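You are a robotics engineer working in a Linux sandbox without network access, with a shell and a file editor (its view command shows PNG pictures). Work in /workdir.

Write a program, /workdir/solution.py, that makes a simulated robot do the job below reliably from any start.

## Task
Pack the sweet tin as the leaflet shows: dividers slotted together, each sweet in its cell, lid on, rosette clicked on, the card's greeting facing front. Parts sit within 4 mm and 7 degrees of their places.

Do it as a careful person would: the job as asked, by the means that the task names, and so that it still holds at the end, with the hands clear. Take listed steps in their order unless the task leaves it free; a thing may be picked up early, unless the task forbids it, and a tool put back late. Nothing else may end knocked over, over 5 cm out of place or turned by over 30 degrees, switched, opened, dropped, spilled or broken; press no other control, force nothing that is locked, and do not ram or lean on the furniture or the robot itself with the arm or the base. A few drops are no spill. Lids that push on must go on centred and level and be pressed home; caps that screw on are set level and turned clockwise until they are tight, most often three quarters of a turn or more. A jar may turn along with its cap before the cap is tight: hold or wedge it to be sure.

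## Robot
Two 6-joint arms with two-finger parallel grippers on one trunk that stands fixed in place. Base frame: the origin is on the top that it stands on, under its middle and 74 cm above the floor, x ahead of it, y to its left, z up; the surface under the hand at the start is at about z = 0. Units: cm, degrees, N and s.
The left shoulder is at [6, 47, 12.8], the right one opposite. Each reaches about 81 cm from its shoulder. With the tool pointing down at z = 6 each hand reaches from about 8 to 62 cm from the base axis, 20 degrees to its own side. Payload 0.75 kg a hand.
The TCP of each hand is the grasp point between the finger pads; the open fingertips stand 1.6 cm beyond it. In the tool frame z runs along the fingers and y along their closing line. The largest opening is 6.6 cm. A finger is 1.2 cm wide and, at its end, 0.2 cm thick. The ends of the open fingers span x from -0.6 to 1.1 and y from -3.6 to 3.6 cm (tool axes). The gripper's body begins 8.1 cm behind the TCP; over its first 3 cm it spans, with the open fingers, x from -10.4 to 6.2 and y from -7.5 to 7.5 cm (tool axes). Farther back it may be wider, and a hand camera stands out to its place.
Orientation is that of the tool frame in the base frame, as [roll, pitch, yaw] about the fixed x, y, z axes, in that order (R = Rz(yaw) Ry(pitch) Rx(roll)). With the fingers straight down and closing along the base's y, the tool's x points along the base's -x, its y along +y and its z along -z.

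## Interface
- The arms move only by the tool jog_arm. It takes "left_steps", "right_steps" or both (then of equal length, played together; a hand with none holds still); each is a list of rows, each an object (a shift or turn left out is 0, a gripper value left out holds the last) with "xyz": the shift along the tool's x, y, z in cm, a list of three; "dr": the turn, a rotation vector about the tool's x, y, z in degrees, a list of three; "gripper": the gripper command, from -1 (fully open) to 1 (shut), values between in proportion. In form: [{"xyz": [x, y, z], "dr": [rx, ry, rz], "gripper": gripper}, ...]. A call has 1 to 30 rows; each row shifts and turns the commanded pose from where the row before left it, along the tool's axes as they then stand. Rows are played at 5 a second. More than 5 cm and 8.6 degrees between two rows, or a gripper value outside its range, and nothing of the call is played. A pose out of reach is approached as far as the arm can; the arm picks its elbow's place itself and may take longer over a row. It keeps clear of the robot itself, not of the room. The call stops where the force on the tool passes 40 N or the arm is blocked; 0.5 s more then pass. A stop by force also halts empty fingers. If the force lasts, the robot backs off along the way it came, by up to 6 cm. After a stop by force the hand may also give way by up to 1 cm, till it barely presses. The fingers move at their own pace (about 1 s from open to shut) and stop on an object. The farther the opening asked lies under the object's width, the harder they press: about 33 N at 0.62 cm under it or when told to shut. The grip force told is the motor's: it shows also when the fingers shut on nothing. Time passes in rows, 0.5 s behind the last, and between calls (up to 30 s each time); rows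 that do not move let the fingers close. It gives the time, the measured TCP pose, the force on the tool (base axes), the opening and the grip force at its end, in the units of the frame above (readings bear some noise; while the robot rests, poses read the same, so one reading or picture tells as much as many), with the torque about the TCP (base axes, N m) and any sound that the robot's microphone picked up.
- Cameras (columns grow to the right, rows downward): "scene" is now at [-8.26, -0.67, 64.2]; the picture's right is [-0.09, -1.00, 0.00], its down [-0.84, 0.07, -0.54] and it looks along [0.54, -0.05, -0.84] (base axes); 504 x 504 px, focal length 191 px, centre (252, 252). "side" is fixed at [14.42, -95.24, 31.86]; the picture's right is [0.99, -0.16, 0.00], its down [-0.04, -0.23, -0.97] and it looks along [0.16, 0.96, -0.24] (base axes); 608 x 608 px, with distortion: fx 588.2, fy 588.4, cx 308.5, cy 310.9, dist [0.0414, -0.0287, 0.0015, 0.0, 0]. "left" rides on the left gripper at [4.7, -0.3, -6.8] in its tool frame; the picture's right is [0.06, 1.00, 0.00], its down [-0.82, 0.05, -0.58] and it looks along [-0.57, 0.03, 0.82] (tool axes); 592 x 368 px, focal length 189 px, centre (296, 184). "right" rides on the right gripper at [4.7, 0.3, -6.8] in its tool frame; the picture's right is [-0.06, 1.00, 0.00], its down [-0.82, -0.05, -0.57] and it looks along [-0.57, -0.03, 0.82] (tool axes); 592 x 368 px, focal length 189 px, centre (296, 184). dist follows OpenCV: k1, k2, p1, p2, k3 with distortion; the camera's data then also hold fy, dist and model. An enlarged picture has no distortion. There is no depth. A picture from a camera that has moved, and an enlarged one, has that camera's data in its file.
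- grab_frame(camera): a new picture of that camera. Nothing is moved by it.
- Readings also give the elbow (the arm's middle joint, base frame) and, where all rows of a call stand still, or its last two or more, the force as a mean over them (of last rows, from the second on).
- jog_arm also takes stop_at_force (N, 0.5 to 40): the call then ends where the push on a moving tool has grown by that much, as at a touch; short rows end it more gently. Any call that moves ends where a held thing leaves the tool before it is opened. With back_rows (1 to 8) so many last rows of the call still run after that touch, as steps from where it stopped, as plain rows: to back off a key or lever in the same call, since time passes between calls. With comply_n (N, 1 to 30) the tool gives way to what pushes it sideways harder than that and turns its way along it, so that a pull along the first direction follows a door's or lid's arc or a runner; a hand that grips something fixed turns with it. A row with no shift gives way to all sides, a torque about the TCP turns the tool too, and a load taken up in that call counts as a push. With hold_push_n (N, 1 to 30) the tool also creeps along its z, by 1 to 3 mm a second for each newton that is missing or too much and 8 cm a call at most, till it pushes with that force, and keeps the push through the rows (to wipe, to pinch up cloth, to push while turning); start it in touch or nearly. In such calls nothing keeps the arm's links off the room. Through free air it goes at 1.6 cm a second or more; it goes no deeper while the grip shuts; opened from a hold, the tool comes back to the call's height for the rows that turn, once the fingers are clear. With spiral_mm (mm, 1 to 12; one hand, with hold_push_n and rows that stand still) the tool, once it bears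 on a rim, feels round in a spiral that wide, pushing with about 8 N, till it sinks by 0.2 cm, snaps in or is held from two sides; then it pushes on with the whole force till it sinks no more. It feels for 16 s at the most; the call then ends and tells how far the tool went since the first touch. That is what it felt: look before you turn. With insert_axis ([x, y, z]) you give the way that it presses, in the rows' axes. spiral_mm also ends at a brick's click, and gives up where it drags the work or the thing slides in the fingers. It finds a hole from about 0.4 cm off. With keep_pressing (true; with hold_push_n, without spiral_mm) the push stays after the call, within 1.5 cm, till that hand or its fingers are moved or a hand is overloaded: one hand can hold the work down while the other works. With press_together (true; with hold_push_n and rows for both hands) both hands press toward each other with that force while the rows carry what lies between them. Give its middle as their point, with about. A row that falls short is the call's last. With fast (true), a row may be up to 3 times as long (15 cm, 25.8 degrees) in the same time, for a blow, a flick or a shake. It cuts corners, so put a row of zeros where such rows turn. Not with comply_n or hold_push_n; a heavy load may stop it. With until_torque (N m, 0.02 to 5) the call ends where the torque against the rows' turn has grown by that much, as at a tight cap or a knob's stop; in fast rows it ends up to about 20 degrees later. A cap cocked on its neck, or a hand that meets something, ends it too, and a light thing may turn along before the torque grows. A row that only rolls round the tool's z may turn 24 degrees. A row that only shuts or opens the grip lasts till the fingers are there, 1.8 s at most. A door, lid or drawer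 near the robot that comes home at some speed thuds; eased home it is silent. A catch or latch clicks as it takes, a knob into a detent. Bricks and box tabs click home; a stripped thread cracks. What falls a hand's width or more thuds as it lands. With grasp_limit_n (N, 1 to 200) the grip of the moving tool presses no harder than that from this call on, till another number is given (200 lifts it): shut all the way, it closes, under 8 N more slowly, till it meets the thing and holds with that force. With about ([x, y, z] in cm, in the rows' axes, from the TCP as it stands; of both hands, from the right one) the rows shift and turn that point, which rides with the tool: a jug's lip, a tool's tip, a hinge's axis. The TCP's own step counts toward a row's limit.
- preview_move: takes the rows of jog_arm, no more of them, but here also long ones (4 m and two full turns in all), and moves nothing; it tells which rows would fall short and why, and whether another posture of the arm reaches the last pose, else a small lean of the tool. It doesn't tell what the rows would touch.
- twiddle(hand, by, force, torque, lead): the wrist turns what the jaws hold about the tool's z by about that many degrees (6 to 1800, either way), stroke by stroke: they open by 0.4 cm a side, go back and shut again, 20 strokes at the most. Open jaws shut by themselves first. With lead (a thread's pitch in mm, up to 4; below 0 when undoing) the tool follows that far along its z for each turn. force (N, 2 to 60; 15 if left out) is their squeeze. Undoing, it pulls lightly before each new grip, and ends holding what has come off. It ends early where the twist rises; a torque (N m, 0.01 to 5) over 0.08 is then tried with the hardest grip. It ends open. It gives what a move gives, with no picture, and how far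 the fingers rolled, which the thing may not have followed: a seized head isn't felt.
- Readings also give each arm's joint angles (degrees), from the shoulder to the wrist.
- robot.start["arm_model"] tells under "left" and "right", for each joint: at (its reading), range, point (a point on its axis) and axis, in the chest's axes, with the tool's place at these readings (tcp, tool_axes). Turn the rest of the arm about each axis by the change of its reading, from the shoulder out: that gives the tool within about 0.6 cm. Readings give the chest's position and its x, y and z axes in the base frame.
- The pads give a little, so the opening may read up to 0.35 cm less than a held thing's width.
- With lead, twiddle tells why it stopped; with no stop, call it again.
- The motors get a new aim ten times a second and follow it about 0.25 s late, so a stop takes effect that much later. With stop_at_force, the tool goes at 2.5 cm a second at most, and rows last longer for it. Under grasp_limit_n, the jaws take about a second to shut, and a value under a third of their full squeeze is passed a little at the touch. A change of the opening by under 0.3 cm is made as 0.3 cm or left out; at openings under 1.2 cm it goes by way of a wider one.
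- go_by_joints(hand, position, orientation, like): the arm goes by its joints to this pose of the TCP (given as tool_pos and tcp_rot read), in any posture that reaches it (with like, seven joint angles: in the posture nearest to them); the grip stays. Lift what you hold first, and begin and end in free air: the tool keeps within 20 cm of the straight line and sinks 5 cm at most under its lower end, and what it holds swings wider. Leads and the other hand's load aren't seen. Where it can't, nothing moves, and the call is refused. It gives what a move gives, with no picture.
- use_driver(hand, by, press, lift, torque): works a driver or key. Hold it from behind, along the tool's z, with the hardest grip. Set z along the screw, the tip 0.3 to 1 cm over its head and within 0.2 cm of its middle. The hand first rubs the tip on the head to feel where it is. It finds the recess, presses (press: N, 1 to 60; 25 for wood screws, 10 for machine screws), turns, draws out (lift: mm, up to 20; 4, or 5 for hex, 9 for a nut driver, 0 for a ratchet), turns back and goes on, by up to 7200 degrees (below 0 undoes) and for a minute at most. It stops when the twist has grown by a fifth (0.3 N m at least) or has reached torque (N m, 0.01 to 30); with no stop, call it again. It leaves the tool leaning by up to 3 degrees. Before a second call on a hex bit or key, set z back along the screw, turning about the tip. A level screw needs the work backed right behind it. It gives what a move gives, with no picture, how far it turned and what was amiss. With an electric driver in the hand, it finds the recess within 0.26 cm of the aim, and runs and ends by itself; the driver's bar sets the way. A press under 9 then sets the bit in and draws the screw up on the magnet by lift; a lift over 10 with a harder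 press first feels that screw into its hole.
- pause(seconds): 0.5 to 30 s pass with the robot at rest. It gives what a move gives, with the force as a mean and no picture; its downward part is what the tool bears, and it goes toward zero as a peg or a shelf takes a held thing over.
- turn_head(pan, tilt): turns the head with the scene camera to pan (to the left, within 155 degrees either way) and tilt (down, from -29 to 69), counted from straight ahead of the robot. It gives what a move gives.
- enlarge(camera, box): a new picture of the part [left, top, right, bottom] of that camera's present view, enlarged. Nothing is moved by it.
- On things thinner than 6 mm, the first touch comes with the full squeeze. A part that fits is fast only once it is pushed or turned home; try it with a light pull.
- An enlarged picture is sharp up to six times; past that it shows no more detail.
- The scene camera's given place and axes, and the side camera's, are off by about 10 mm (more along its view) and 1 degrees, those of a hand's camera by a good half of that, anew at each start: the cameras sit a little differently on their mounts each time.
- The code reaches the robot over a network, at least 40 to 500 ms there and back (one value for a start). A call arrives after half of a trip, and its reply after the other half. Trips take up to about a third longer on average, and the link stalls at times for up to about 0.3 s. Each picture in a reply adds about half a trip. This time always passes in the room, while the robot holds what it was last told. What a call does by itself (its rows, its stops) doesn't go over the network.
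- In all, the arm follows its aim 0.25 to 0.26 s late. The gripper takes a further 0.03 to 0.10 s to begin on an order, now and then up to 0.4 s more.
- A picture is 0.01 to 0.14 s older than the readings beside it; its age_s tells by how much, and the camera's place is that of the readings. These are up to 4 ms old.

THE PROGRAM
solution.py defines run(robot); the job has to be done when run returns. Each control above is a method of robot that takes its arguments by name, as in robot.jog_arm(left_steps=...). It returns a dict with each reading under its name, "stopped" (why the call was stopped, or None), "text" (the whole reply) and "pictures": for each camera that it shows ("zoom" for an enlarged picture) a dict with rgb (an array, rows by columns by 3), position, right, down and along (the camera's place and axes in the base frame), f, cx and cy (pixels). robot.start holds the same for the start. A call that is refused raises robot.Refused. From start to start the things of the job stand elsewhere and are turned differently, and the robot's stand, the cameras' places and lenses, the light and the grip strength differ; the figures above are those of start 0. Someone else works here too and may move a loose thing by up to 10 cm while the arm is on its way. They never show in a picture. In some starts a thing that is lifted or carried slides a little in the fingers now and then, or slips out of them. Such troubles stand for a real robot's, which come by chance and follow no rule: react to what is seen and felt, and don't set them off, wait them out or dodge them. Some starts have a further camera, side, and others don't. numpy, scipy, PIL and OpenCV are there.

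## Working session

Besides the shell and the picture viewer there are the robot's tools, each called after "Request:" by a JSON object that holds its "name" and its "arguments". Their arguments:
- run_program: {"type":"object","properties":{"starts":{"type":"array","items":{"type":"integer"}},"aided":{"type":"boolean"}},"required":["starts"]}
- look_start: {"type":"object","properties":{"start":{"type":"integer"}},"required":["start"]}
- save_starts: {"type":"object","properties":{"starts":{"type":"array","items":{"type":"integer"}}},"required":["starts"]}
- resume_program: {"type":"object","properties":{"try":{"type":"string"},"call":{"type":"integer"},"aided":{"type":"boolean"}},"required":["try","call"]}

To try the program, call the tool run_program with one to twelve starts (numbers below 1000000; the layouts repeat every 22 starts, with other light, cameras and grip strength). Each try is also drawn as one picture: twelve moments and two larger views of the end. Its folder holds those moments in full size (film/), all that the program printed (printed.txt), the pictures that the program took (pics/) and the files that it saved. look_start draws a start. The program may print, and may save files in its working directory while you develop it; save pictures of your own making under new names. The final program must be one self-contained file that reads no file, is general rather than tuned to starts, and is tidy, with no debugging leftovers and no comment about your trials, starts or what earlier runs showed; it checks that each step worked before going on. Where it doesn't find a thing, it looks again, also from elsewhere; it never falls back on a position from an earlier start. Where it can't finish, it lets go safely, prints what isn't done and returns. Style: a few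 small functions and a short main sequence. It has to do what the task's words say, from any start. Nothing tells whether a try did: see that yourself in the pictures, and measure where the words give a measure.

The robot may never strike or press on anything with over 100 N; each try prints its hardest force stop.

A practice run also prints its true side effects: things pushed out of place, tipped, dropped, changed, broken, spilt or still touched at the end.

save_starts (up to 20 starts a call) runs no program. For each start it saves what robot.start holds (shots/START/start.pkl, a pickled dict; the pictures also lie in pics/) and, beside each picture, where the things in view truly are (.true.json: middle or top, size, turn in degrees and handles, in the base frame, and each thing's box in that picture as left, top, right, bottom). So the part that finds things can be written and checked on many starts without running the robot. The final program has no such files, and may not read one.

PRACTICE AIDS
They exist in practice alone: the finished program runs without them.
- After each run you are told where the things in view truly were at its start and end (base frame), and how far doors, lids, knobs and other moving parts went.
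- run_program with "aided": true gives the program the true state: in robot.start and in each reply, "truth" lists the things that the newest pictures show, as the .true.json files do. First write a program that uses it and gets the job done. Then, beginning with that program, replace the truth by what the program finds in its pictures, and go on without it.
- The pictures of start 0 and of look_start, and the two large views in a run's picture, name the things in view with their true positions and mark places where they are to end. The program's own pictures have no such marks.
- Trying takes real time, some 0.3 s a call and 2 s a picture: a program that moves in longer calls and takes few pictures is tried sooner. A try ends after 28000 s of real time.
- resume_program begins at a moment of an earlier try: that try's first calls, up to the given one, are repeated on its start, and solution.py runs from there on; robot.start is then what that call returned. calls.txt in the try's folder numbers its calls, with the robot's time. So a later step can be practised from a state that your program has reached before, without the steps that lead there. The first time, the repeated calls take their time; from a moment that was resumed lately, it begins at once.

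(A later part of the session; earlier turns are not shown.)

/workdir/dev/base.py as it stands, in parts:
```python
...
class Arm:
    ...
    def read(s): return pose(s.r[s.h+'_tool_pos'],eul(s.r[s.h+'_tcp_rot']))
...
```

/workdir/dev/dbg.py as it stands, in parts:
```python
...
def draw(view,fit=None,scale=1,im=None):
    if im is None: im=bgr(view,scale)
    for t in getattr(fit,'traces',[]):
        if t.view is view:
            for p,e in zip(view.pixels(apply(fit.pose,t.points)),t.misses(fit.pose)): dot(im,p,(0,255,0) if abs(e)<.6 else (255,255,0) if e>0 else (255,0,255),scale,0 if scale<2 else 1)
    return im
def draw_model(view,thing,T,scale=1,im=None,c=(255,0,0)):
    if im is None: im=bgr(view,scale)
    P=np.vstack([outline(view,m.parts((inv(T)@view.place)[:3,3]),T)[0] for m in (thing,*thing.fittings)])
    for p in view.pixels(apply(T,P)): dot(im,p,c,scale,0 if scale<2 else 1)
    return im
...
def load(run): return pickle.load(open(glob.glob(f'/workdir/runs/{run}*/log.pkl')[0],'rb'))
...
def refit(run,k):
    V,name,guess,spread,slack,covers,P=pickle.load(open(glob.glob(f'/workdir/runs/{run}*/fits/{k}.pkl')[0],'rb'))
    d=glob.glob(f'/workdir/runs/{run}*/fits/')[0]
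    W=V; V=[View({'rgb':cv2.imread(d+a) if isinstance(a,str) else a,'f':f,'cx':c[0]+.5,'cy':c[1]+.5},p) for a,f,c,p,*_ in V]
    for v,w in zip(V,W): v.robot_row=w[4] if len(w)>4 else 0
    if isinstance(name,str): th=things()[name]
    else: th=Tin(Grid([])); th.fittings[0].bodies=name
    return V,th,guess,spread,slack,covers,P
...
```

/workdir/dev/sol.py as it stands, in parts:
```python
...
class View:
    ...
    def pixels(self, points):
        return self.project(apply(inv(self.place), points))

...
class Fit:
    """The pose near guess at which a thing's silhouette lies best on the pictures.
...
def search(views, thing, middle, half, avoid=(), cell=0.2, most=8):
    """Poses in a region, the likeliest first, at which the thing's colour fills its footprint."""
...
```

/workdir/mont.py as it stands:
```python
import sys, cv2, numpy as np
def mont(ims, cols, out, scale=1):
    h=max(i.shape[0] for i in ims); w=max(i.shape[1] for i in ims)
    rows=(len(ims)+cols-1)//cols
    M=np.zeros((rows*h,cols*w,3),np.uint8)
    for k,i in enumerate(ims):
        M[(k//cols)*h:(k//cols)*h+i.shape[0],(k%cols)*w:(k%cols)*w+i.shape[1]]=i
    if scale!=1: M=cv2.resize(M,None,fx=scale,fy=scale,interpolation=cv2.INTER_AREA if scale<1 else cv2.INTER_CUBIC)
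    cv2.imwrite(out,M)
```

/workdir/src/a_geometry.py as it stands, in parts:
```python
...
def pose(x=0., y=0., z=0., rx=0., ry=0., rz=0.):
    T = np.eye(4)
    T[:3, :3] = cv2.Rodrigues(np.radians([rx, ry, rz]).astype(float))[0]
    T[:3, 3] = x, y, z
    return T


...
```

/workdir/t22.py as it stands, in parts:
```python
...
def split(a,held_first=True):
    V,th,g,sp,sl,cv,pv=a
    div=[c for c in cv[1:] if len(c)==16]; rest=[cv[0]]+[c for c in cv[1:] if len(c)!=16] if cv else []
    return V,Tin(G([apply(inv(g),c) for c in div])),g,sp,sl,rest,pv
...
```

View /workdir/v/a.png

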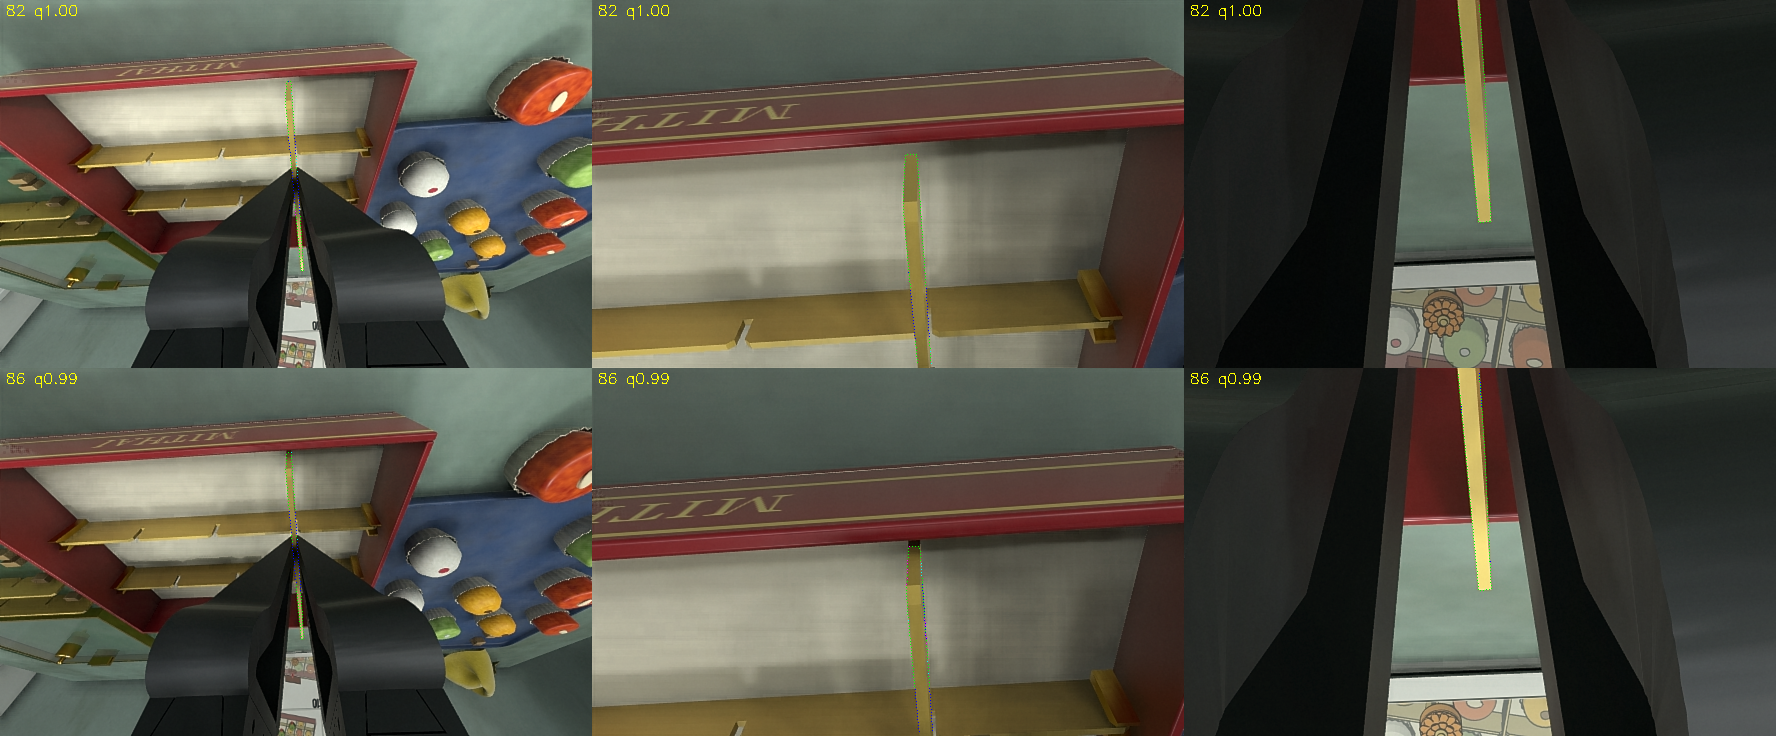

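```bash
cd /workdir; awk '/STATE s3 /,/STATE s4 /' runs/035_start22/printed.txt | grep -E "stage|TROUBLE|plan|down|inspect" | cut -c1-130 | head -40; echo; awk '/STATE s5 /,/inspect/' runs/035_start25/printed.txt | cut -c1-170 | head -60; echo; awk '/STATE s7 /,/STATE s8 /' runs/035_start35/printed.txt | cut -c1-170 | head -30
```

```text
plan short divider right 0.52 [ 23.12 -28.65   0.5    0.     0.    89.87] [19.83 -9.11  0.6   0.    0.    1.24] [  0. -10.   0.]
stage 0 miss [-0.13  0.15  0.6   0.05 -0.31 -0.39] held [ 2.94 -0.02 -3.68 -0.14 10.13 -0.32]
stage 0 miss [-0.06  0.11 -0.03  0.08 -0.06 -0.16] held [ 2.94 -0.02 -3.68 -0.17 10.13 -0.32]
stage 1 miss [-0.28 -0.   -0.    0.24 -0.43 -0.13] held [ 2.76 -0.02 -3.63 -0.22  9.8  -0.31]
stage 1 miss [-0.3   0.1   0.02  0.08 -0.24 -0.04] held [ 2.57 -0.02 -3.57 -0.25  9.45 -0.38]
stage 1 miss [-0.31  0.16  0.03  0.12 -0.08 -0.41] held [ 2.56 -0.02 -3.57 -0.22  9.39 -0.33]
stage 1 miss [-0.3   0.06 -0.07 -0.01  0.1  -0.34] held [ 2.59 -0.02 -3.58 -0.24  9.4  -0.16]
stage 1 miss [-0.28  0.2  -0.02  0.17 -0.34 -0.73] held [ 2.58 -0.01 -3.58 -0.19  9.38 -0.17]
stage 1 miss [-0.3   0.16  0.03  0.03 -0.19 -0.33] held [ 2.57 -0.01 -3.58 -0.17  9.36 -0.22]
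stage 1 miss [-0.3   0.13 -0.02 -0.13  0.12 -0.49] held [ 2.57 -0.02 -3.58 -0.17  9.34 -0.28]
stage 1 miss [-0.29  0.14 -0.02 -0.06 -0.14 -0.76] held [ 2.58 -0.02 -3.58 -0.19  9.3  -0.27]
stage 1 miss [-0.29  0.13 -0.05  0.04 -0.   -0.75] held [ 2.58 -0.01 -3.59 -0.19  9.27 -0.23]
stage 1 miss [-0.28  0.11 -0.09  0.07 -0.07 -0.71] held [ 2.59 -0.01 -3.59 -0.17  9.25 -0.26]
TROUBLE the short divider does not line up
stage 0 miss [ 0.49  0.1   0.44 -0.38  0.21  0.23] held [ 2.94 -0.02 -3.7  -0.18  9.93 -0.27]
stage 0 miss [-0.05  0.06  0.01  0.22 -0.12 -0.07] held [ 2.95 -0.02 -3.7  -0.16  9.95 -0.31]
stage 1 miss [ 0.15  0.09  0.06  0.07 -0.87  0.13] held [ 3.13 -0.03 -3.68 -0.36  9.12 -0.34]
stage 1 miss [ 0.22  0.03  0.04  0.2  -1.18 -0.05] held [ 3.32 -0.02 -3.63 -0.22  8.1  -0.36]
stage 1 miss [ 0.14  0.12  0.12  0.27 -1.29  0.25] held [ 3.32 -0.02 -3.54 -0.21  6.95 -0.32]
stage 1 miss [ 0.14  0.1   0.13  0.07 -1.64  0.22] held [ 3.35 -0.03 -3.42 -0.24  5.4  -0.47]
stage 1 miss [ 0.09  0.08 -0.02  0.27 -0.22  0.42] held [ 3.33 -0.03 -3.42 -0.17  5.29 -0.35]
down [-0.06  0.15  1.7   0.28 -0.04  0.06] [0.1, 0.1, -0.3]
down [ 0.11  0.28  1.03  1.07 -0.36  0.03] [0.9, -0.6, 11.5]
stage 0 miss [ 0.08  0.1  -1.07  1.92 -1.55  0.8 ] held [ 3.28 -0.02 -3.31 -0.18  3.9  -0.28]
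stage 0 miss [-0.12  0.16  0.1  -0.37  0.15 -0.12] held [ 3.2  -0.02 -3.28 -0.14  3.72 -0.3 ]
stage 0 miss [-0.09  0.04 -0.1   0.21  0.05 -0.01] held [ 3.19 -0.02 -3.28 -0.13  3.7  -0.3 ]
stage 1 miss [ 0.19  0.01 -0.2   0.65 -0.37  0.11] held [ 3.35 -0.02 -3.33 -0.19  3.95 -0.32]
stage 1 miss [ 0.09  0.1   0.01  0.07 -0.25  0.58] held [ 3.3  -0.02 -3.32 -0.14  3.76 -0.24]
down [0.02 0.19 1.74 0.57 0.03 0.02] [2.0, -0.8, -0.4]
down [ 0.06  0.33  0.93  1.05 -0.39  0.14] [1.1, -1.9, 12.4]
stage 0 miss [ 0.05  0.76 -0.97  0.98 -1.38  0.3 ] held [ 3.28 -0.02 -3.24 -0.18  2.63 -0.23]
stage 0 miss [-0.15  0.2   0.16 -0.42  0.22 -0.13] held [ 3.23 -0.02 -3.22 -0.11  2.52 -0.3 ]
stage 0 miss [-0.1   0.06 -0.08  0.12  0.11  0.05] held [ 3.23 -0.02 -3.22 -0.1   2.53 -0.29]
stage 1 miss [ 0.1  -0.08 -0.14  0.63 -0.2   0.04] held [ 3.36 -0.03 -3.26 -0.11  2.74 -0.23]
down [ 0.02 -0.02  1.52 -0.17 -0.12  0.19] [0.8, -3.3, -2.6]
down [ 0.04  0.    0.    0.03 -0.12 -0.21] [0.6, -0.7, -2.0]
inspect short divider 0.52 [-0.06 -0.01 -0.01 -0.    0.32  0.03]

STATE s5 call 338 time 518.6
  #109 scene carrot barfi q1.00 n48 [33.   40.2   0.37 -0.  ]
  #110 scene carrot barfi q1.00 n42 [40.2  42.19  0.22 -0.  ]
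  #111 scene carrot barfi q1.00 n25 [11.88 33.41  0.3  -0.  ]
TROUBLE no hand can bring the carrot barfi to its place
  #115 tin q0.88 w0.78 n853 d [ 0.6   0.1   0.04 -0.2  -0.49 -2.39]
tin [21.7   2.23  0.    0.    0.    0.61] berth [22.   1.4  0.   0.   0.   0. ]
  #116 scene carrot barfi q1.00 n47 [32.98 40.15  0.41 -0.  ]
  #117 scene carrot barfi q1.00 n45 [40.17 42.13  0.22 -0.  ]
  #118 scene carrot barfi q1.00 n25 [11.95 33.46  0.33  0.  ]
plan carrot barfi left 0.52 [ 32.98  40.15   0.41   0.     0.   -15.  ] [ 13.39   7.64   0.6    0.     0.   -44.39] [ 0. 20.  0.]
  #124 carrot barfi q0.96 w0.92 n208 d [ 0.02  0.17  0.04 -0.    0.    0.  ]
  #125 carrot barfi q0.96 w0.91 n227 d [-0.01  0.01 -0.02  0.    0.    0.  ]
  #126 carrot barfi q0.96 w0.90 n175 d [-0.    0.01 -0.02  0.    0.   -0.  ]
took carrot barfi 3.52 [-0.1  -0.03 -0.12  0.18 -0.06 -0.23]
  #127 tin q0.74 w0.70 n322 d [ 0.02 -0.01 -0.08 -0.4   0.12  0.1 ]
  #128 carrot barfi q0.96 w0.93 n315 d [0.02 0.04 0.04 0.   0.   0.  ]
stage 0 miss [ 0.05  0.    0.54  0.41  0.22 -0.02] held [  0.38   0.04  -3.62   0.14 -19.94  -0.26]
  #129 tin q0.74 w0.67 n327 d [-0.   -0.   -0.07 -0.4   0.19 -0.04]
  #130 carrot barfi q0.96 w0.93 n320 d [ 0. -0.  0.  0. -0.  0.]
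stage 0 miss [ 0.02 -0.05  0.09 -0.02  0.    0.15] held [  0.38   0.04  -3.62   0.14 -19.94  -0.26]
TROUBLE the left arm fell short: stopped in row 6 (left hand): the held thing left the tool; the commanded pose is now the measured one
  #131 tin q0.88 w0.79 n876 d [ 0.62  0.42 -0.04  0.06 -0.06  0.67]
tin [21.72  2.22  0.    0.    0.    0.67] berth [22.   1.4  0.   0.   0.   0. ]
  #132 tin q0.74 w0.69 n309 d [ 0.01  0.01 -0.1  -0.67  0.06  0.06]
  #133 carrot barfi q0.92 w0.78 n190 d [ 1.08 -0.08  0.11  0.   -0.   -0.  ]
inspect carrot barfi 0.92 [ 1.08 -0.08  0.11  0.   -0.   -0.  ]

STATE s7 call 455 time 694.0
plan carrot barfi left 0.27 [18.44 49.05  0.32  0.    0.   15.  ] [ 19.63   5.6    0.6    0.     0.   -44.31] [ 0. -0.  0.]
  #144 carrot barfi q1.00 w0.96 n187 d [ 0.32  0.05 -0.28 -0.   -0.   -0.  ]
  #145 carrot barfi q0.99 w0.96 n190 d [-0.02 -0.01 -0.01  0.   -0.   -0.  ]
TROUBLE the left arm fell short: out of reach
  #146 tin q0.98 w0.92 n772 d [-0.08  0.6   0.07 -0.13 -0.18 -2.35]
tin [ 19.6    2.82   0.     0.     0.   -89.35] berth [ 20.    2.2   0.    0.    0.  -90. ]
  #147 scene carrot barfi q1.00 n52 [18.52 49.19  0.23  0.  ]
plan carrot barfi left 0.44 [18.52 49.19  0.23  0.    0.   15.  ] [ 19.57   5.57   0.6    0.     0.   -44.35] [ 0. 10.  0.]
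  #152 carrot barfi q0.98 w0.96 n212 d [ 0.18 -0.09 -0.18 -0.   -0.   -0.  ]
  #153 carrot barfi q0.98 w0.96 n236 d [-0.    0.01  0.04  0.   -0.   -0.  ]
  #154 carrot barfi q0.99 w0.95 n231 d [ 0.02  0.03 -0.02  0.   -0.   -0.  ]
took carrot barfi 3.53 [-0.08 -0.1   0.05  0.09 -0.04 -0.03]
  #155 tin q0.91 w0.87 n538 d [-0.02  0.01  0.03 -0.29 -0.   -0.07]
  #156 carrot barfi q0.96 w0.90 n241 d [-0.02  0.01 -0.   -0.   -0.   -0.  ]
stage 0 miss [ 0.03  0.01  0.1   0.35 -0.18 -0.06] held [-0.06  0.01 -3.62  0.09 -9.96 -0.04]
  #157 tin q0.89 w0.81 n618 d [-0.    0.05  0.05 -0.19 -0.    0.08]
  #158 carrot barfi q0.97 w0.94 n241 d [ 0.01  0.    0.01 -0.   -0.   -0.  ]
stage 1 miss [ 0.01 -0.03 -0.04 -0.03 -0.04 -0.24] held [-0.06  0.01 -3.61  0.09 -9.96 -0.04]
down [-0.05  0.02  0.06  0.14  0.13  0.05] [-1.4, 1.6, -1.8]
  #159 tin q0.94 w0.87 n581 d [ 0.01 -0.04  0.04 -0.24 -0.02 -0.07]
  #160 carrot barfi q1.00 w0.96 n215 d [-0.01 -0.03 -0.1   0.   -0.   -0.  ]
inspect carrot barfi 1.0 [-0.01 -0.03 -0.1   0.   -0.   -0.  ]
STATE s8 call 515 time 780.1
```

```bash
cd /workdir; awk '/STATE s15 /,/STATE s17 /' runs/035_start40/printed.txt | grep -v "#.* tin q" | cut -c1-170 | head -70; awk '/STATE s17 /,/TROUBLE/' runs/035_start40/printed.txt | cut -c1-170
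```

```text
STATE s15 call 808 time 1199.1
plan coconut laddoo left 0.6 [ 45.98  27.7    0.5    0.    -0.   -60.  ] [ 14.37  10.19   0.6    0.     0.   -43.8 ] [ 0. 20.  0.]
  #277 coconut laddoo q0.99 w0.96 n172 d [-0.27  0.15 -0.32  0.   -0.    0.  ]
  #278 coconut laddoo q0.91 w0.81 n160 d [0.04 0.   0.04 0.   0.   0.  ]
  #279 coconut laddoo q0.94 w0.86 n128 d [0.01 0.   0.   0.   0.   0.  ]
took coconut laddoo 3.43 [ 0.03 -0.04 -0.1  -0.04 -0.27 -0.08]
TROUBLE the left arm fell short: stopped in row 7 (left hand): the held thing left the tool; the commanded pose is now the measured one
tin [ 20.03   1.99   0.     0.     0.   -89.04] berth [ 20.   2.   0.   0.   0. -90.]
  #281 scene coconut laddoo q0.98 n50 [46.23 20.76  0.39 -0.  ]
  #282 scene coconut laddoo q0.96 n26 [46.49 28.06  0.41  0.  ]
plan coconut laddoo left 0.62 [46.49 28.06  0.41  0.   -0.   15.  ] [ 14.39  10.15   0.6    0.     0.   -44.04] [ 0. 20.  0.]
  #291 coconut laddoo q0.97 w0.94 n158 d [-0.09  0.3  -0.27  0.    0.    0.  ]
  #292 coconut laddoo q0.97 w0.94 n198 d [-0.   -0.02  0.04  0.    0.    0.  ]
  #293 coconut laddoo q0.92 w0.84 n179 d [ 0.   -0.02  0.03  0.    0.    0.  ]
took coconut laddoo 3.48 [-0.04  0.01  0.    0.06 -0.22  0.05]
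  #295 coconut laddoo q0.94 w0.90 n252 d [-0.01  0.02 -0.01  0.    0.    0.  ]
stage 0 miss [-0.07  0.06  0.08  0.11 -0.76  0.37] held [  0.42   0.02  -3.56   0.07 -19.78   0.03]
  #297 coconut laddoo q0.81 w0.76 n187 d [ 0.   -0.    0.01  0.    0.    0.  ]
stage 1 miss [ 0.06  0.04  0.1  -0.04  0.08  0.13] held [  0.42   0.01  -3.55   0.07 -19.78   0.03]
down [-0.1   0.11  0.17 -0.   -0.09 -0.06] [1.8, -4.5, -0.2]
  #299 coconut laddoo q0.79 w0.76 n230 d [-0.08  0.08 -0.14  0.    0.    0.  ]
inspect coconut laddoo 0.79 [-0.08  0.08 -0.14  0.    0.    0.  ]
STATE s16 call 871 time 1287.9
plan coconut laddoo left 0.97 [  46.23   20.76    0.39    0.     -0.   -105.  ] [14.56 -6.41  0.6   0.    0.   45.73] [ 0. 20.  0.]
  #300 coconut laddoo q0.92 w0.89 n190 d [-0.2  -0.13 -0.18 -0.    0.   -0.  ]
  #301 coconut laddoo q0.89 w0.78 n177 d [-0.01  0.02  0.03  0.    0.   -0.  ]
  #302 coconut laddoo q0.93 w0.85 n172 d [ 0.02  0.05  0.04  0.    0.   -0.  ]
took coconut laddoo 3.48 [-0.04 -0.07  0.02  0.06 -0.07 -0.21]
TROUBLE the left arm fell short: stopped in row 7 (left hand): the held thing left the tool; the commanded pose is now the measured one
tin [ 20.03   1.99   0.     0.     0.   -89.02] berth [ 20.   2.   0.   0.   0. -90.]
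  #304 scene coconut laddoo q1.00 n49 [46.38 20.75  0.21 -0.  ]
  #309 scene coconut laddoo q0.50 n40 [ 50.15 -15.15   0.37   0.  ]
plan coconut laddoo left 0.97 [  46.38   20.75    0.21    0.      0.   -105.  ] [14.67 -6.35  0.6   0.    0.   45.98] [ 0. 20.  0.]
  #314 coconut laddoo q0.93 w0.91 n206 d [-0.13 -0.27  0.01 -0.    0.   -0.  ]
  #315 coconut laddoo q0.94 w0.91 n189 d [ 0.04  0.02  0.03  0.    0.   -0.  ]
  #316 coconut laddoo q0.93 w0.83 n150 d [-0.    0.01  0.04  0.    0.   -0.  ]
took coconut laddoo 3.54 [-0.   -0.14  0.17 -0.12 -0.08  0.24]
  #318 coconut laddoo q0.81 w0.72 n237 d [ 0.03  0.01 -0.03  0.   -0.   -0.  ]
stage 0 miss [ 0.04  0.1   0.21 -0.33 -0.46 -0.07] held [  0.51   0.01  -3.39  -0.08 -19.92   0.26]
  #320 coconut laddoo q0.72 w0.66 n233 d [ 0.    0.   -0.01  0.    0.   -0.  ]
stage 1 miss [-0.01  0.1   0.08  0.24  0.31 -0.05] held [  0.51   0.01  -3.39  -0.08 -19.92   0.26]
down [ 0.19  0.08 -0.05 -0.05 -0.25 -0.26] [0.4, -1.0, -0.3]
  #322 coconut laddoo q0.66 w0.65 n229 d [ 0.13 -0.19 -0.28 -0.   -0.   -0.  ]
inspect coconut laddoo 0.66 [ 0.13 -0.19 -0.28 -0.   -0.   -0.  ]
STATE s17 call 933 time 1381.3
STATE s17 call 933 time 1381.3
  #323 scene lid q0.75 n594 [ 42.32 -26.79   0.11  90.94]
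TROUBLE no hand can bring the lid to its place
```

```bash
cd /workdir; python - <<'E'
import re,glob,numpy as np
for f in sorted(glob.glob('runs/03[3-5]_*/printed.txt')):
    L=open(f).read().split('\n'); out=[]
    for i,l in enumerate(L):
        if l.startswith('stage'):
            m=re.search(r'#(\d+) (.*) q([\d.]+).* d \[(.*)\]',L[i-1])
            if m:
                d=np.array(m[4].split(),float)
                if abs(d[:3]).max()>.12 and 'divider' not in m[2] or abs(d[2])>.15: out.append(f'   {m[1]} {m[2]} q{m[3]} {l[:7]} {d}')
        if 'left the tool' in l: out.append('   SLIP '+L[i-1][:60])
    print(f,sum(l.startswith('took') for l in L)); print('\n'.join(out))
E
python - <<'E'
import sys; sys.path.insert(0,'/workdir/dev')
from dbg import *
for run in ('035_start25','035_start40','034_start0'):
    log=load(run)
    for i,(n,k,r,_) in enumerate(log):
        if r.get('stopped') and 'left the tool' in r['stopped']:
            print(run,i)
            for j in range(i-3,i+2):
                n,k,r,_=log[j]
                print('  ',j,n,len(k.get('left_steps',[])),r.get('time'),r.get('left_tool_pos'),r.get('left_grip_width'),r.get('left_finger_force'),r.get('left_ft_force'),[l for l in r['text'].split('\n') if not l.startswith(('left', 'right', 'time', 'chest', 'head'))][:3] if n=='jog_arm' else '')
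E
```

```text
runs/033_start1/printed.txt 1

runs/034_start0/printed.txt 18
   36 long divider q0.77 stage 0 [ 0.07 -0.    0.16 -0.   -1.29 -0.09]
   38 long divider q0.73 stage 0 [-0.01 -0.02  0.68 -0.18 -5.53 -0.17]
   40 long divider q0.63 stage 0 [ 0.11 -0.01  0.38 -0.23 -3.13 -0.06]
   42 long divider q0.62 stage 0 [ 0.06 -0.01  0.23 -0.38 -2.04 -0.1 ]
   44 long divider q0.45 stage 0 [-0.12  0.04 -0.36  0.13  2.97  0.32]
   46 long divider q0.82 stage 0 [-0.17 -0.   -0.87  0.61  7.84  0.11]
   48 long divider q0.77 stage 0 [-0.09 -0.01  0.63 -0.13 -5.25 -0.19]
   50 long divider q0.69 stage 0 [ 0.19 -0.    0.38 -0.19 -3.19 -0.07]
   52 long divider q0.74 stage 0 [-0.17  0.02 -0.76  0.35  6.85  0.19]
   54 long divider q0.70 stage 0 [-0.12  0.    0.41 -0.07 -3.46 -0.09]
   56 long divider q0.65 stage 0 [ 0.07 -0.01  0.33 -0.33 -2.93 -0.04]
   58 long divider q0.53 stage 0 [ 0.26  0.01  0.42 -0.33 -3.7   0.05]
   61 long divider q0.73 stage 0 [ 0.07 -0.09 -0.19  0.43  1.71 -0.51]
   63 long divider q0.77 stage 0 [-0.29  0.08 -0.82  0.28  7.21  0.58]
   65 long divider q0.66 stage 0 [-0.11  0.01  0.36 -0.25 -3.42  0.02]
   67 long divider q0.59 stage 0 [ 0.26 -0.01  0.46 -0.25 -4.13 -0.12]
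   69 long divider q0.73 stage 0 [-0.19  0.   -0.67  0.62  6.27  0.05]
   71 long divider q0.72 stage 0 [ 0.02  0.    0.32 -0.28 -2.72  0.02]
   73 long divider q0.80 stage 0 [-0.1   0.   -0.54  0.17  4.64  0.05]
   75 long divider q0.62 stage 0 [-0.04  0.    0.64 -0.3  -5.62 -0.05]
   79 long divider q0.78 stage 0 [-0.06  0.02 -0.28 -0.23  2.1   0.24]
   136 short divider q0.83 stage 1 [ 0.2   0.06  0.31  0.28 -4.37  0.66]
   SLIP tin [ 19.94  -1.4    0.     0.     0.   -89.38] berth [ 20. 
runs/034_start13/printed.txt 2

runs/034_start18/printed.txt 15
   43 long divider q0.95 stage 1 [ 0.15 -0.01  0.27 -0.11 -2.44 -0.06]
   60 long divider q0.89 stage 1 [ 0.06 -0.    0.42 -0.   -3.71 -0.02]
   62 long divider q0.88 stage 1 [ 0.22 -0.    0.42 -0.04 -3.71 -0.01]
   64 long divider q0.95 stage 1 [ 0.43  0.    0.39 -0.04 -3.26  0.  ]
   66 long divider q0.85 stage 1 [ 0.08 -0.    0.27 -0.07 -2.25  0.01]
   SLIP     raise Trouble('the %s arm fell short: %s' % (self.side, 
runs/034_start3/printed.txt 6
   47 long divider q0.95 stage 0 [-0.09  0.07  0.16  0.18 -0.29  0.27]
   51 long divider q0.94 stage 1 [ 0.07  0.    0.3   0.1  -2.13 -0.  ]
   100 short divider q0.73 stage 1 [-0.05 -0.11 -0.19 -3.13  3.4   0.5 ]
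   102 short divider q0.67 stage 1 [-0.63 -0.07 -0.3  -2.87  5.07  0.98]
   104 short divider q0.56 stage 1 [-0.23 -0.07 -0.28 -3.34  6.24  1.68]
   106 short divider q0.59 stage 1 [-0.94 -0.06 -0.27 -3.5   7.15  2.39]
   108 short divider q0.53 stage 1 [ 0.86  0.02 -0.25 -1.9   7.86  3.13]
runs/035_start22/printed.txt 20

runs/035_start25/printed.txt 11
   102 short divider q1.00 stage 0 [-0.03 -0.03 -0.16  0.28  1.35 -0.05]
   SLIP stage 0 miss [ 0.02 -0.05  0.09 -0.02  0.    0.15] held [  0
runs/035_start35/printed.txt 18
   40 long divider q0.88 stage 1 [ 0.15  0.    0.23 -0.01 -1.88  0.02]
   42 long divider q0.92 stage 1 [ 0.07 -0.    0.25  0.01 -1.96  0.  ]
runs/035_start40/printed.txt 22
   40 long divider q0.70 stage 0 [-0.08 -0.03  0.18 -0.09 -1.42 -0.21]
   44 long divider q0.68 stage 0 [ 0.2  -0.07  0.16 -0.09 -1.18 -0.44]
   48 long divider q0.78 stage 1 [ 0.12  0.18 -0.17  0.01  1.28  1.02]
   SLIP took coconut laddoo 3.43 [ 0.03 -0.04 -0.1  -0.04 -0.27 -0.0
   SLIP took coconut laddoo 3.48 [-0.04 -0.07  0.02  0.06 -0.07 -0.2
035_start25 420
   417 jog_arm 6 578.4 [14.99, 5.75, 8.13] 3.52 2.7 [-0.6, -0.7, -0.2] []
   418 grab_frame 0 None None None None None 
   419 enlarge 0 None None None None None 
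   420 jog_arm 12 581.3 [14.95, 5.77, 5.77] 2.45 0.1 [0.1, -1.2, 2.9] ['stopped in row 6 (left hand): the held thing left the tool; the commanded pose is now the measured one']
   421 jog_arm 2 582.7 [14.9, 5.77, 5.79] 3.25 0.0 [0.6, -2.2, 0.9] []
035_start40 824
   821 enlarge 0 None None None None None 
   822 jog_arm 2 1218.3 [49.37, 24.79, 3.9] 3.43 4.0 [1.8, -1.2, -0.2] []
   823 jog_arm 8 1220.6 [49.36, 24.79, 5.57] 3.43 3.6 [0.3, 0.1, -1.7] []
   824 jog_arm 7 1223.6 [49.34, 24.81, 9.9] 1.49 0.1 [-3.8, 3.6, -1.9] ['stopped in row 7 (left hand): the held thing left the tool; the commanded pose is now the measured one']
   825 jog_arm 2 1225.0 [49.32, 24.81, 9.88] 2.27 0.0 [-2.5, 1.9, -1.0] []
035_start40 886
   883 grab_frame 0 None None None None None 
   884 enlarge 0 None None None None None 
   885 jog_arm 2 1306.3 [48.75, 17.53, 3.98] 3.48 3.2 [-2.0, 1.8, 0.0] []
   886 jog_arm 8 1308.6 [48.62, 17.48, 5.93] 1.89 0.0 [-0.5, 0.5, -0.7] ['stopped in row 7 (left hand): the held thing left the tool; the commanded pose is now the measured one']
   887 jog_arm 2 1309.9 [48.6, 17.48, 5.92] 2.67 0.0 [3.0, -2.9, 0.1] []
034_start0 935
   932 enlarge 0 None None None None None 
   933 enlarge 0 None None None None None 
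   934 jog_arm 8 1178.2 [28.24, 36.45, 24.03] 3.43 4.1 [1.2, -0.6, -2.3] []
   935 jog_arm 16 1182.2 [17.48, 8.13, 9.42] 0.83 0.1 [-0.7, 2.8, -0.8] ['stopped in row 12 (left hand): the held thing left the tool; the commanded pose is now the measured one']
   936 jog_arm 2 1183.6 [17.49, 8.13, 9.42] 1.63 0.0 [-0.7, 1.1, 0.0] []
```

```bash
cd /workdir; python -c "
import sys; sys.path.insert(0,'dev')
from dbg import *
ims=[]
for run,k in (('035_start22',401),('035_start35',276),('035_start40',323)):
    a=refit(run,k); f=Fit(*a)
    v=max(a[0],key=lambda v:sum(len(t.points) for t in f.traces if t.view is v))
    im=draw_model(v,a[1],f.pose,2); im=draw(v,f,2,im)
    p=v.pixels(f.pose[:3,3]).astype(int)*2; print(p,im.shape,f.quality,f.weakest)
    im=cv2.copyMakeBorder(im,400,400,400,400,0)[p[1]+100:p[1]+700,p[0]+80:p[0]+720]
    ims.append(im)
mont(ims,3,'v/a.png')
"; grep -n "inspect short" -B1 runs/035_start22/printed.txt runs/035_start40/printed.txt | cut -c1-120
```

```text
[464 596] (1008, 1008, 3) 0.7112229369035288 0.5966938415362699
[238 520] (1008, 1008, 3) 0.7249161766564405 0.7011101361656568
[286 530] (1008, 1008, 3) 0.7510798069200162 0.6786638123247577
runs/035_start22/printed.txt-184-  #137 short divider q0.84 w0.69 n564 d [-0.05 -0.16 -0.01 -0.    0.49 -0.06]
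runs/035_start22/printed.txt:185:inspect short divider 0.84 [-0.05 -0.16 -0.01 -0.    0.49 -0.06]
--
runs/035_start22/printed.txt-293-  #213 short divider q0.52 w0.23 n560 d [-0.06 -0.01 -0.01 -0.    0.32  0.03]
runs/035_start22/printed.txt:294:inspect short divider 0.52 [-0.06 -0.01 -0.01 -0.    0.32  0.03]
--
runs/035_start22/printed.txt-314-  #234 short divider q0.87 w0.74 n555 d [-0.08  0.04  0.03 -0.    0.24  0.08]
runs/035_start22/printed.txt:315:inspect short divider 0.87 [-0.08  0.04  0.03 -0.    0.24  0.08]
--
runs/035_start40/printed.txt-125-  #100 short divider q0.76 w0.63 n559 d [-0.04 -0.01 -0.   -0.    0.59  0.07]
runs/035_start40/printed.txt:126:inspect short divider 0.76 [-0.04 -0.01 -0.   -0.    0.59  0.07]
--
runs/035_start40/printed.txt-145-  #111 short divider q0.50 w0.19 n560 d [-0.03  0.07  0.04  0.    0.35  0.05]
runs/035_start40/printed.txt:146:inspect short divider 0.5 [-0.03  0.07  0.04  0.    0.35  0.05]
--
runs/035_start40/printed.txt-165-  #122 short divider q0.80 w0.67 n552 d [-0.09 -0.04 -0.01 -0.    0.43  0.1 ]
runs/035_start40/printed.txt:166:inspect short divider 0.8 [-0.09 -0.04 -0.01 -0.    0.43  0.1 ]
```

View /workdir/v/a.png

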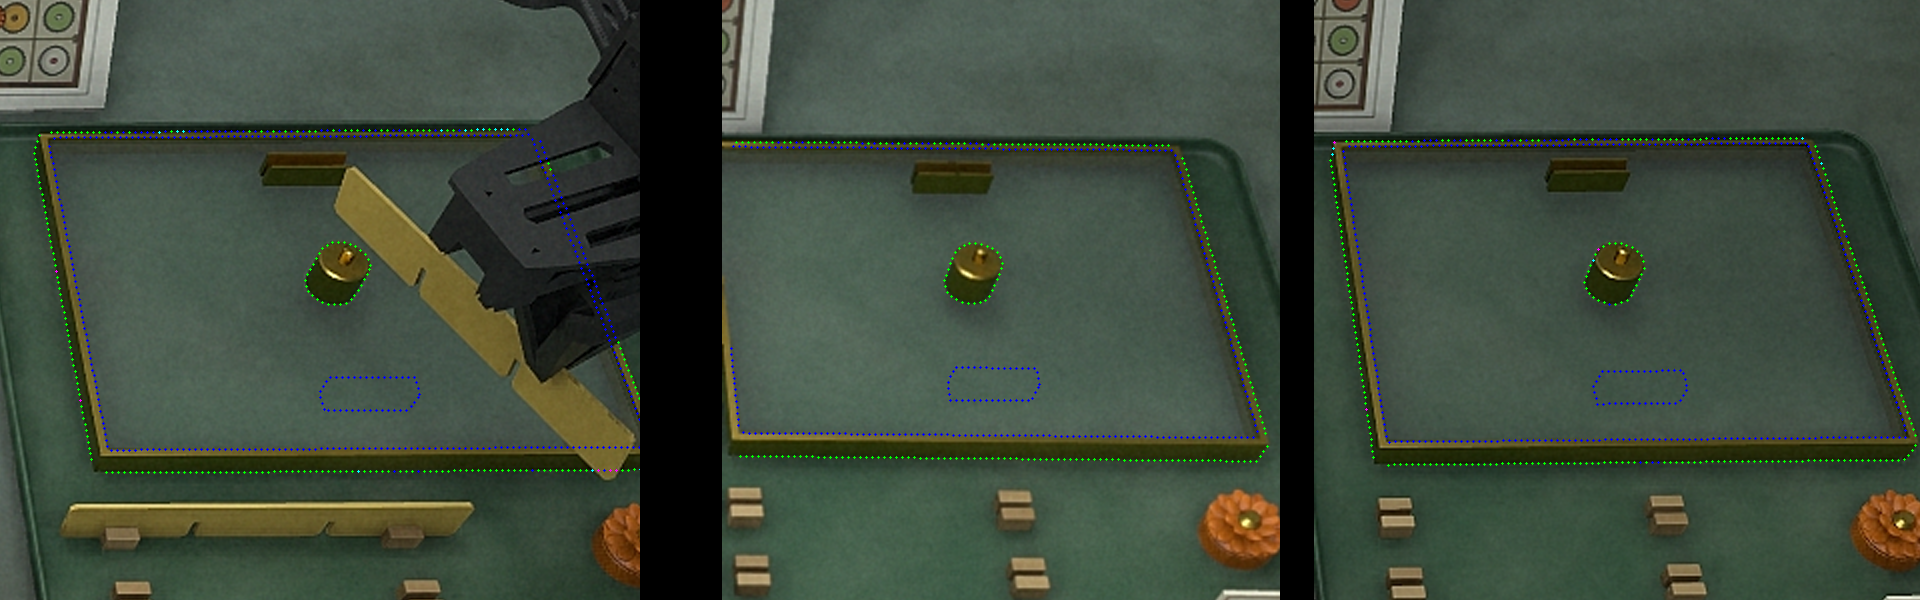

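```bash
cd /workdir; python -c "
import sys; sys.path.insert(0,'dev')
from dbg import *
ims=[]
for run,k in (('035_start22',213),('035_start40',111)):
    a=refit(run,k); f=Fit(*a)
    for v in a[0]:
        im=draw_model(v,a[1],f.pose,1); im=draw(v,f,1,im); ims.append(im)
mont(ims,3,'v/a.png')
"
```

```text
(no output)
```

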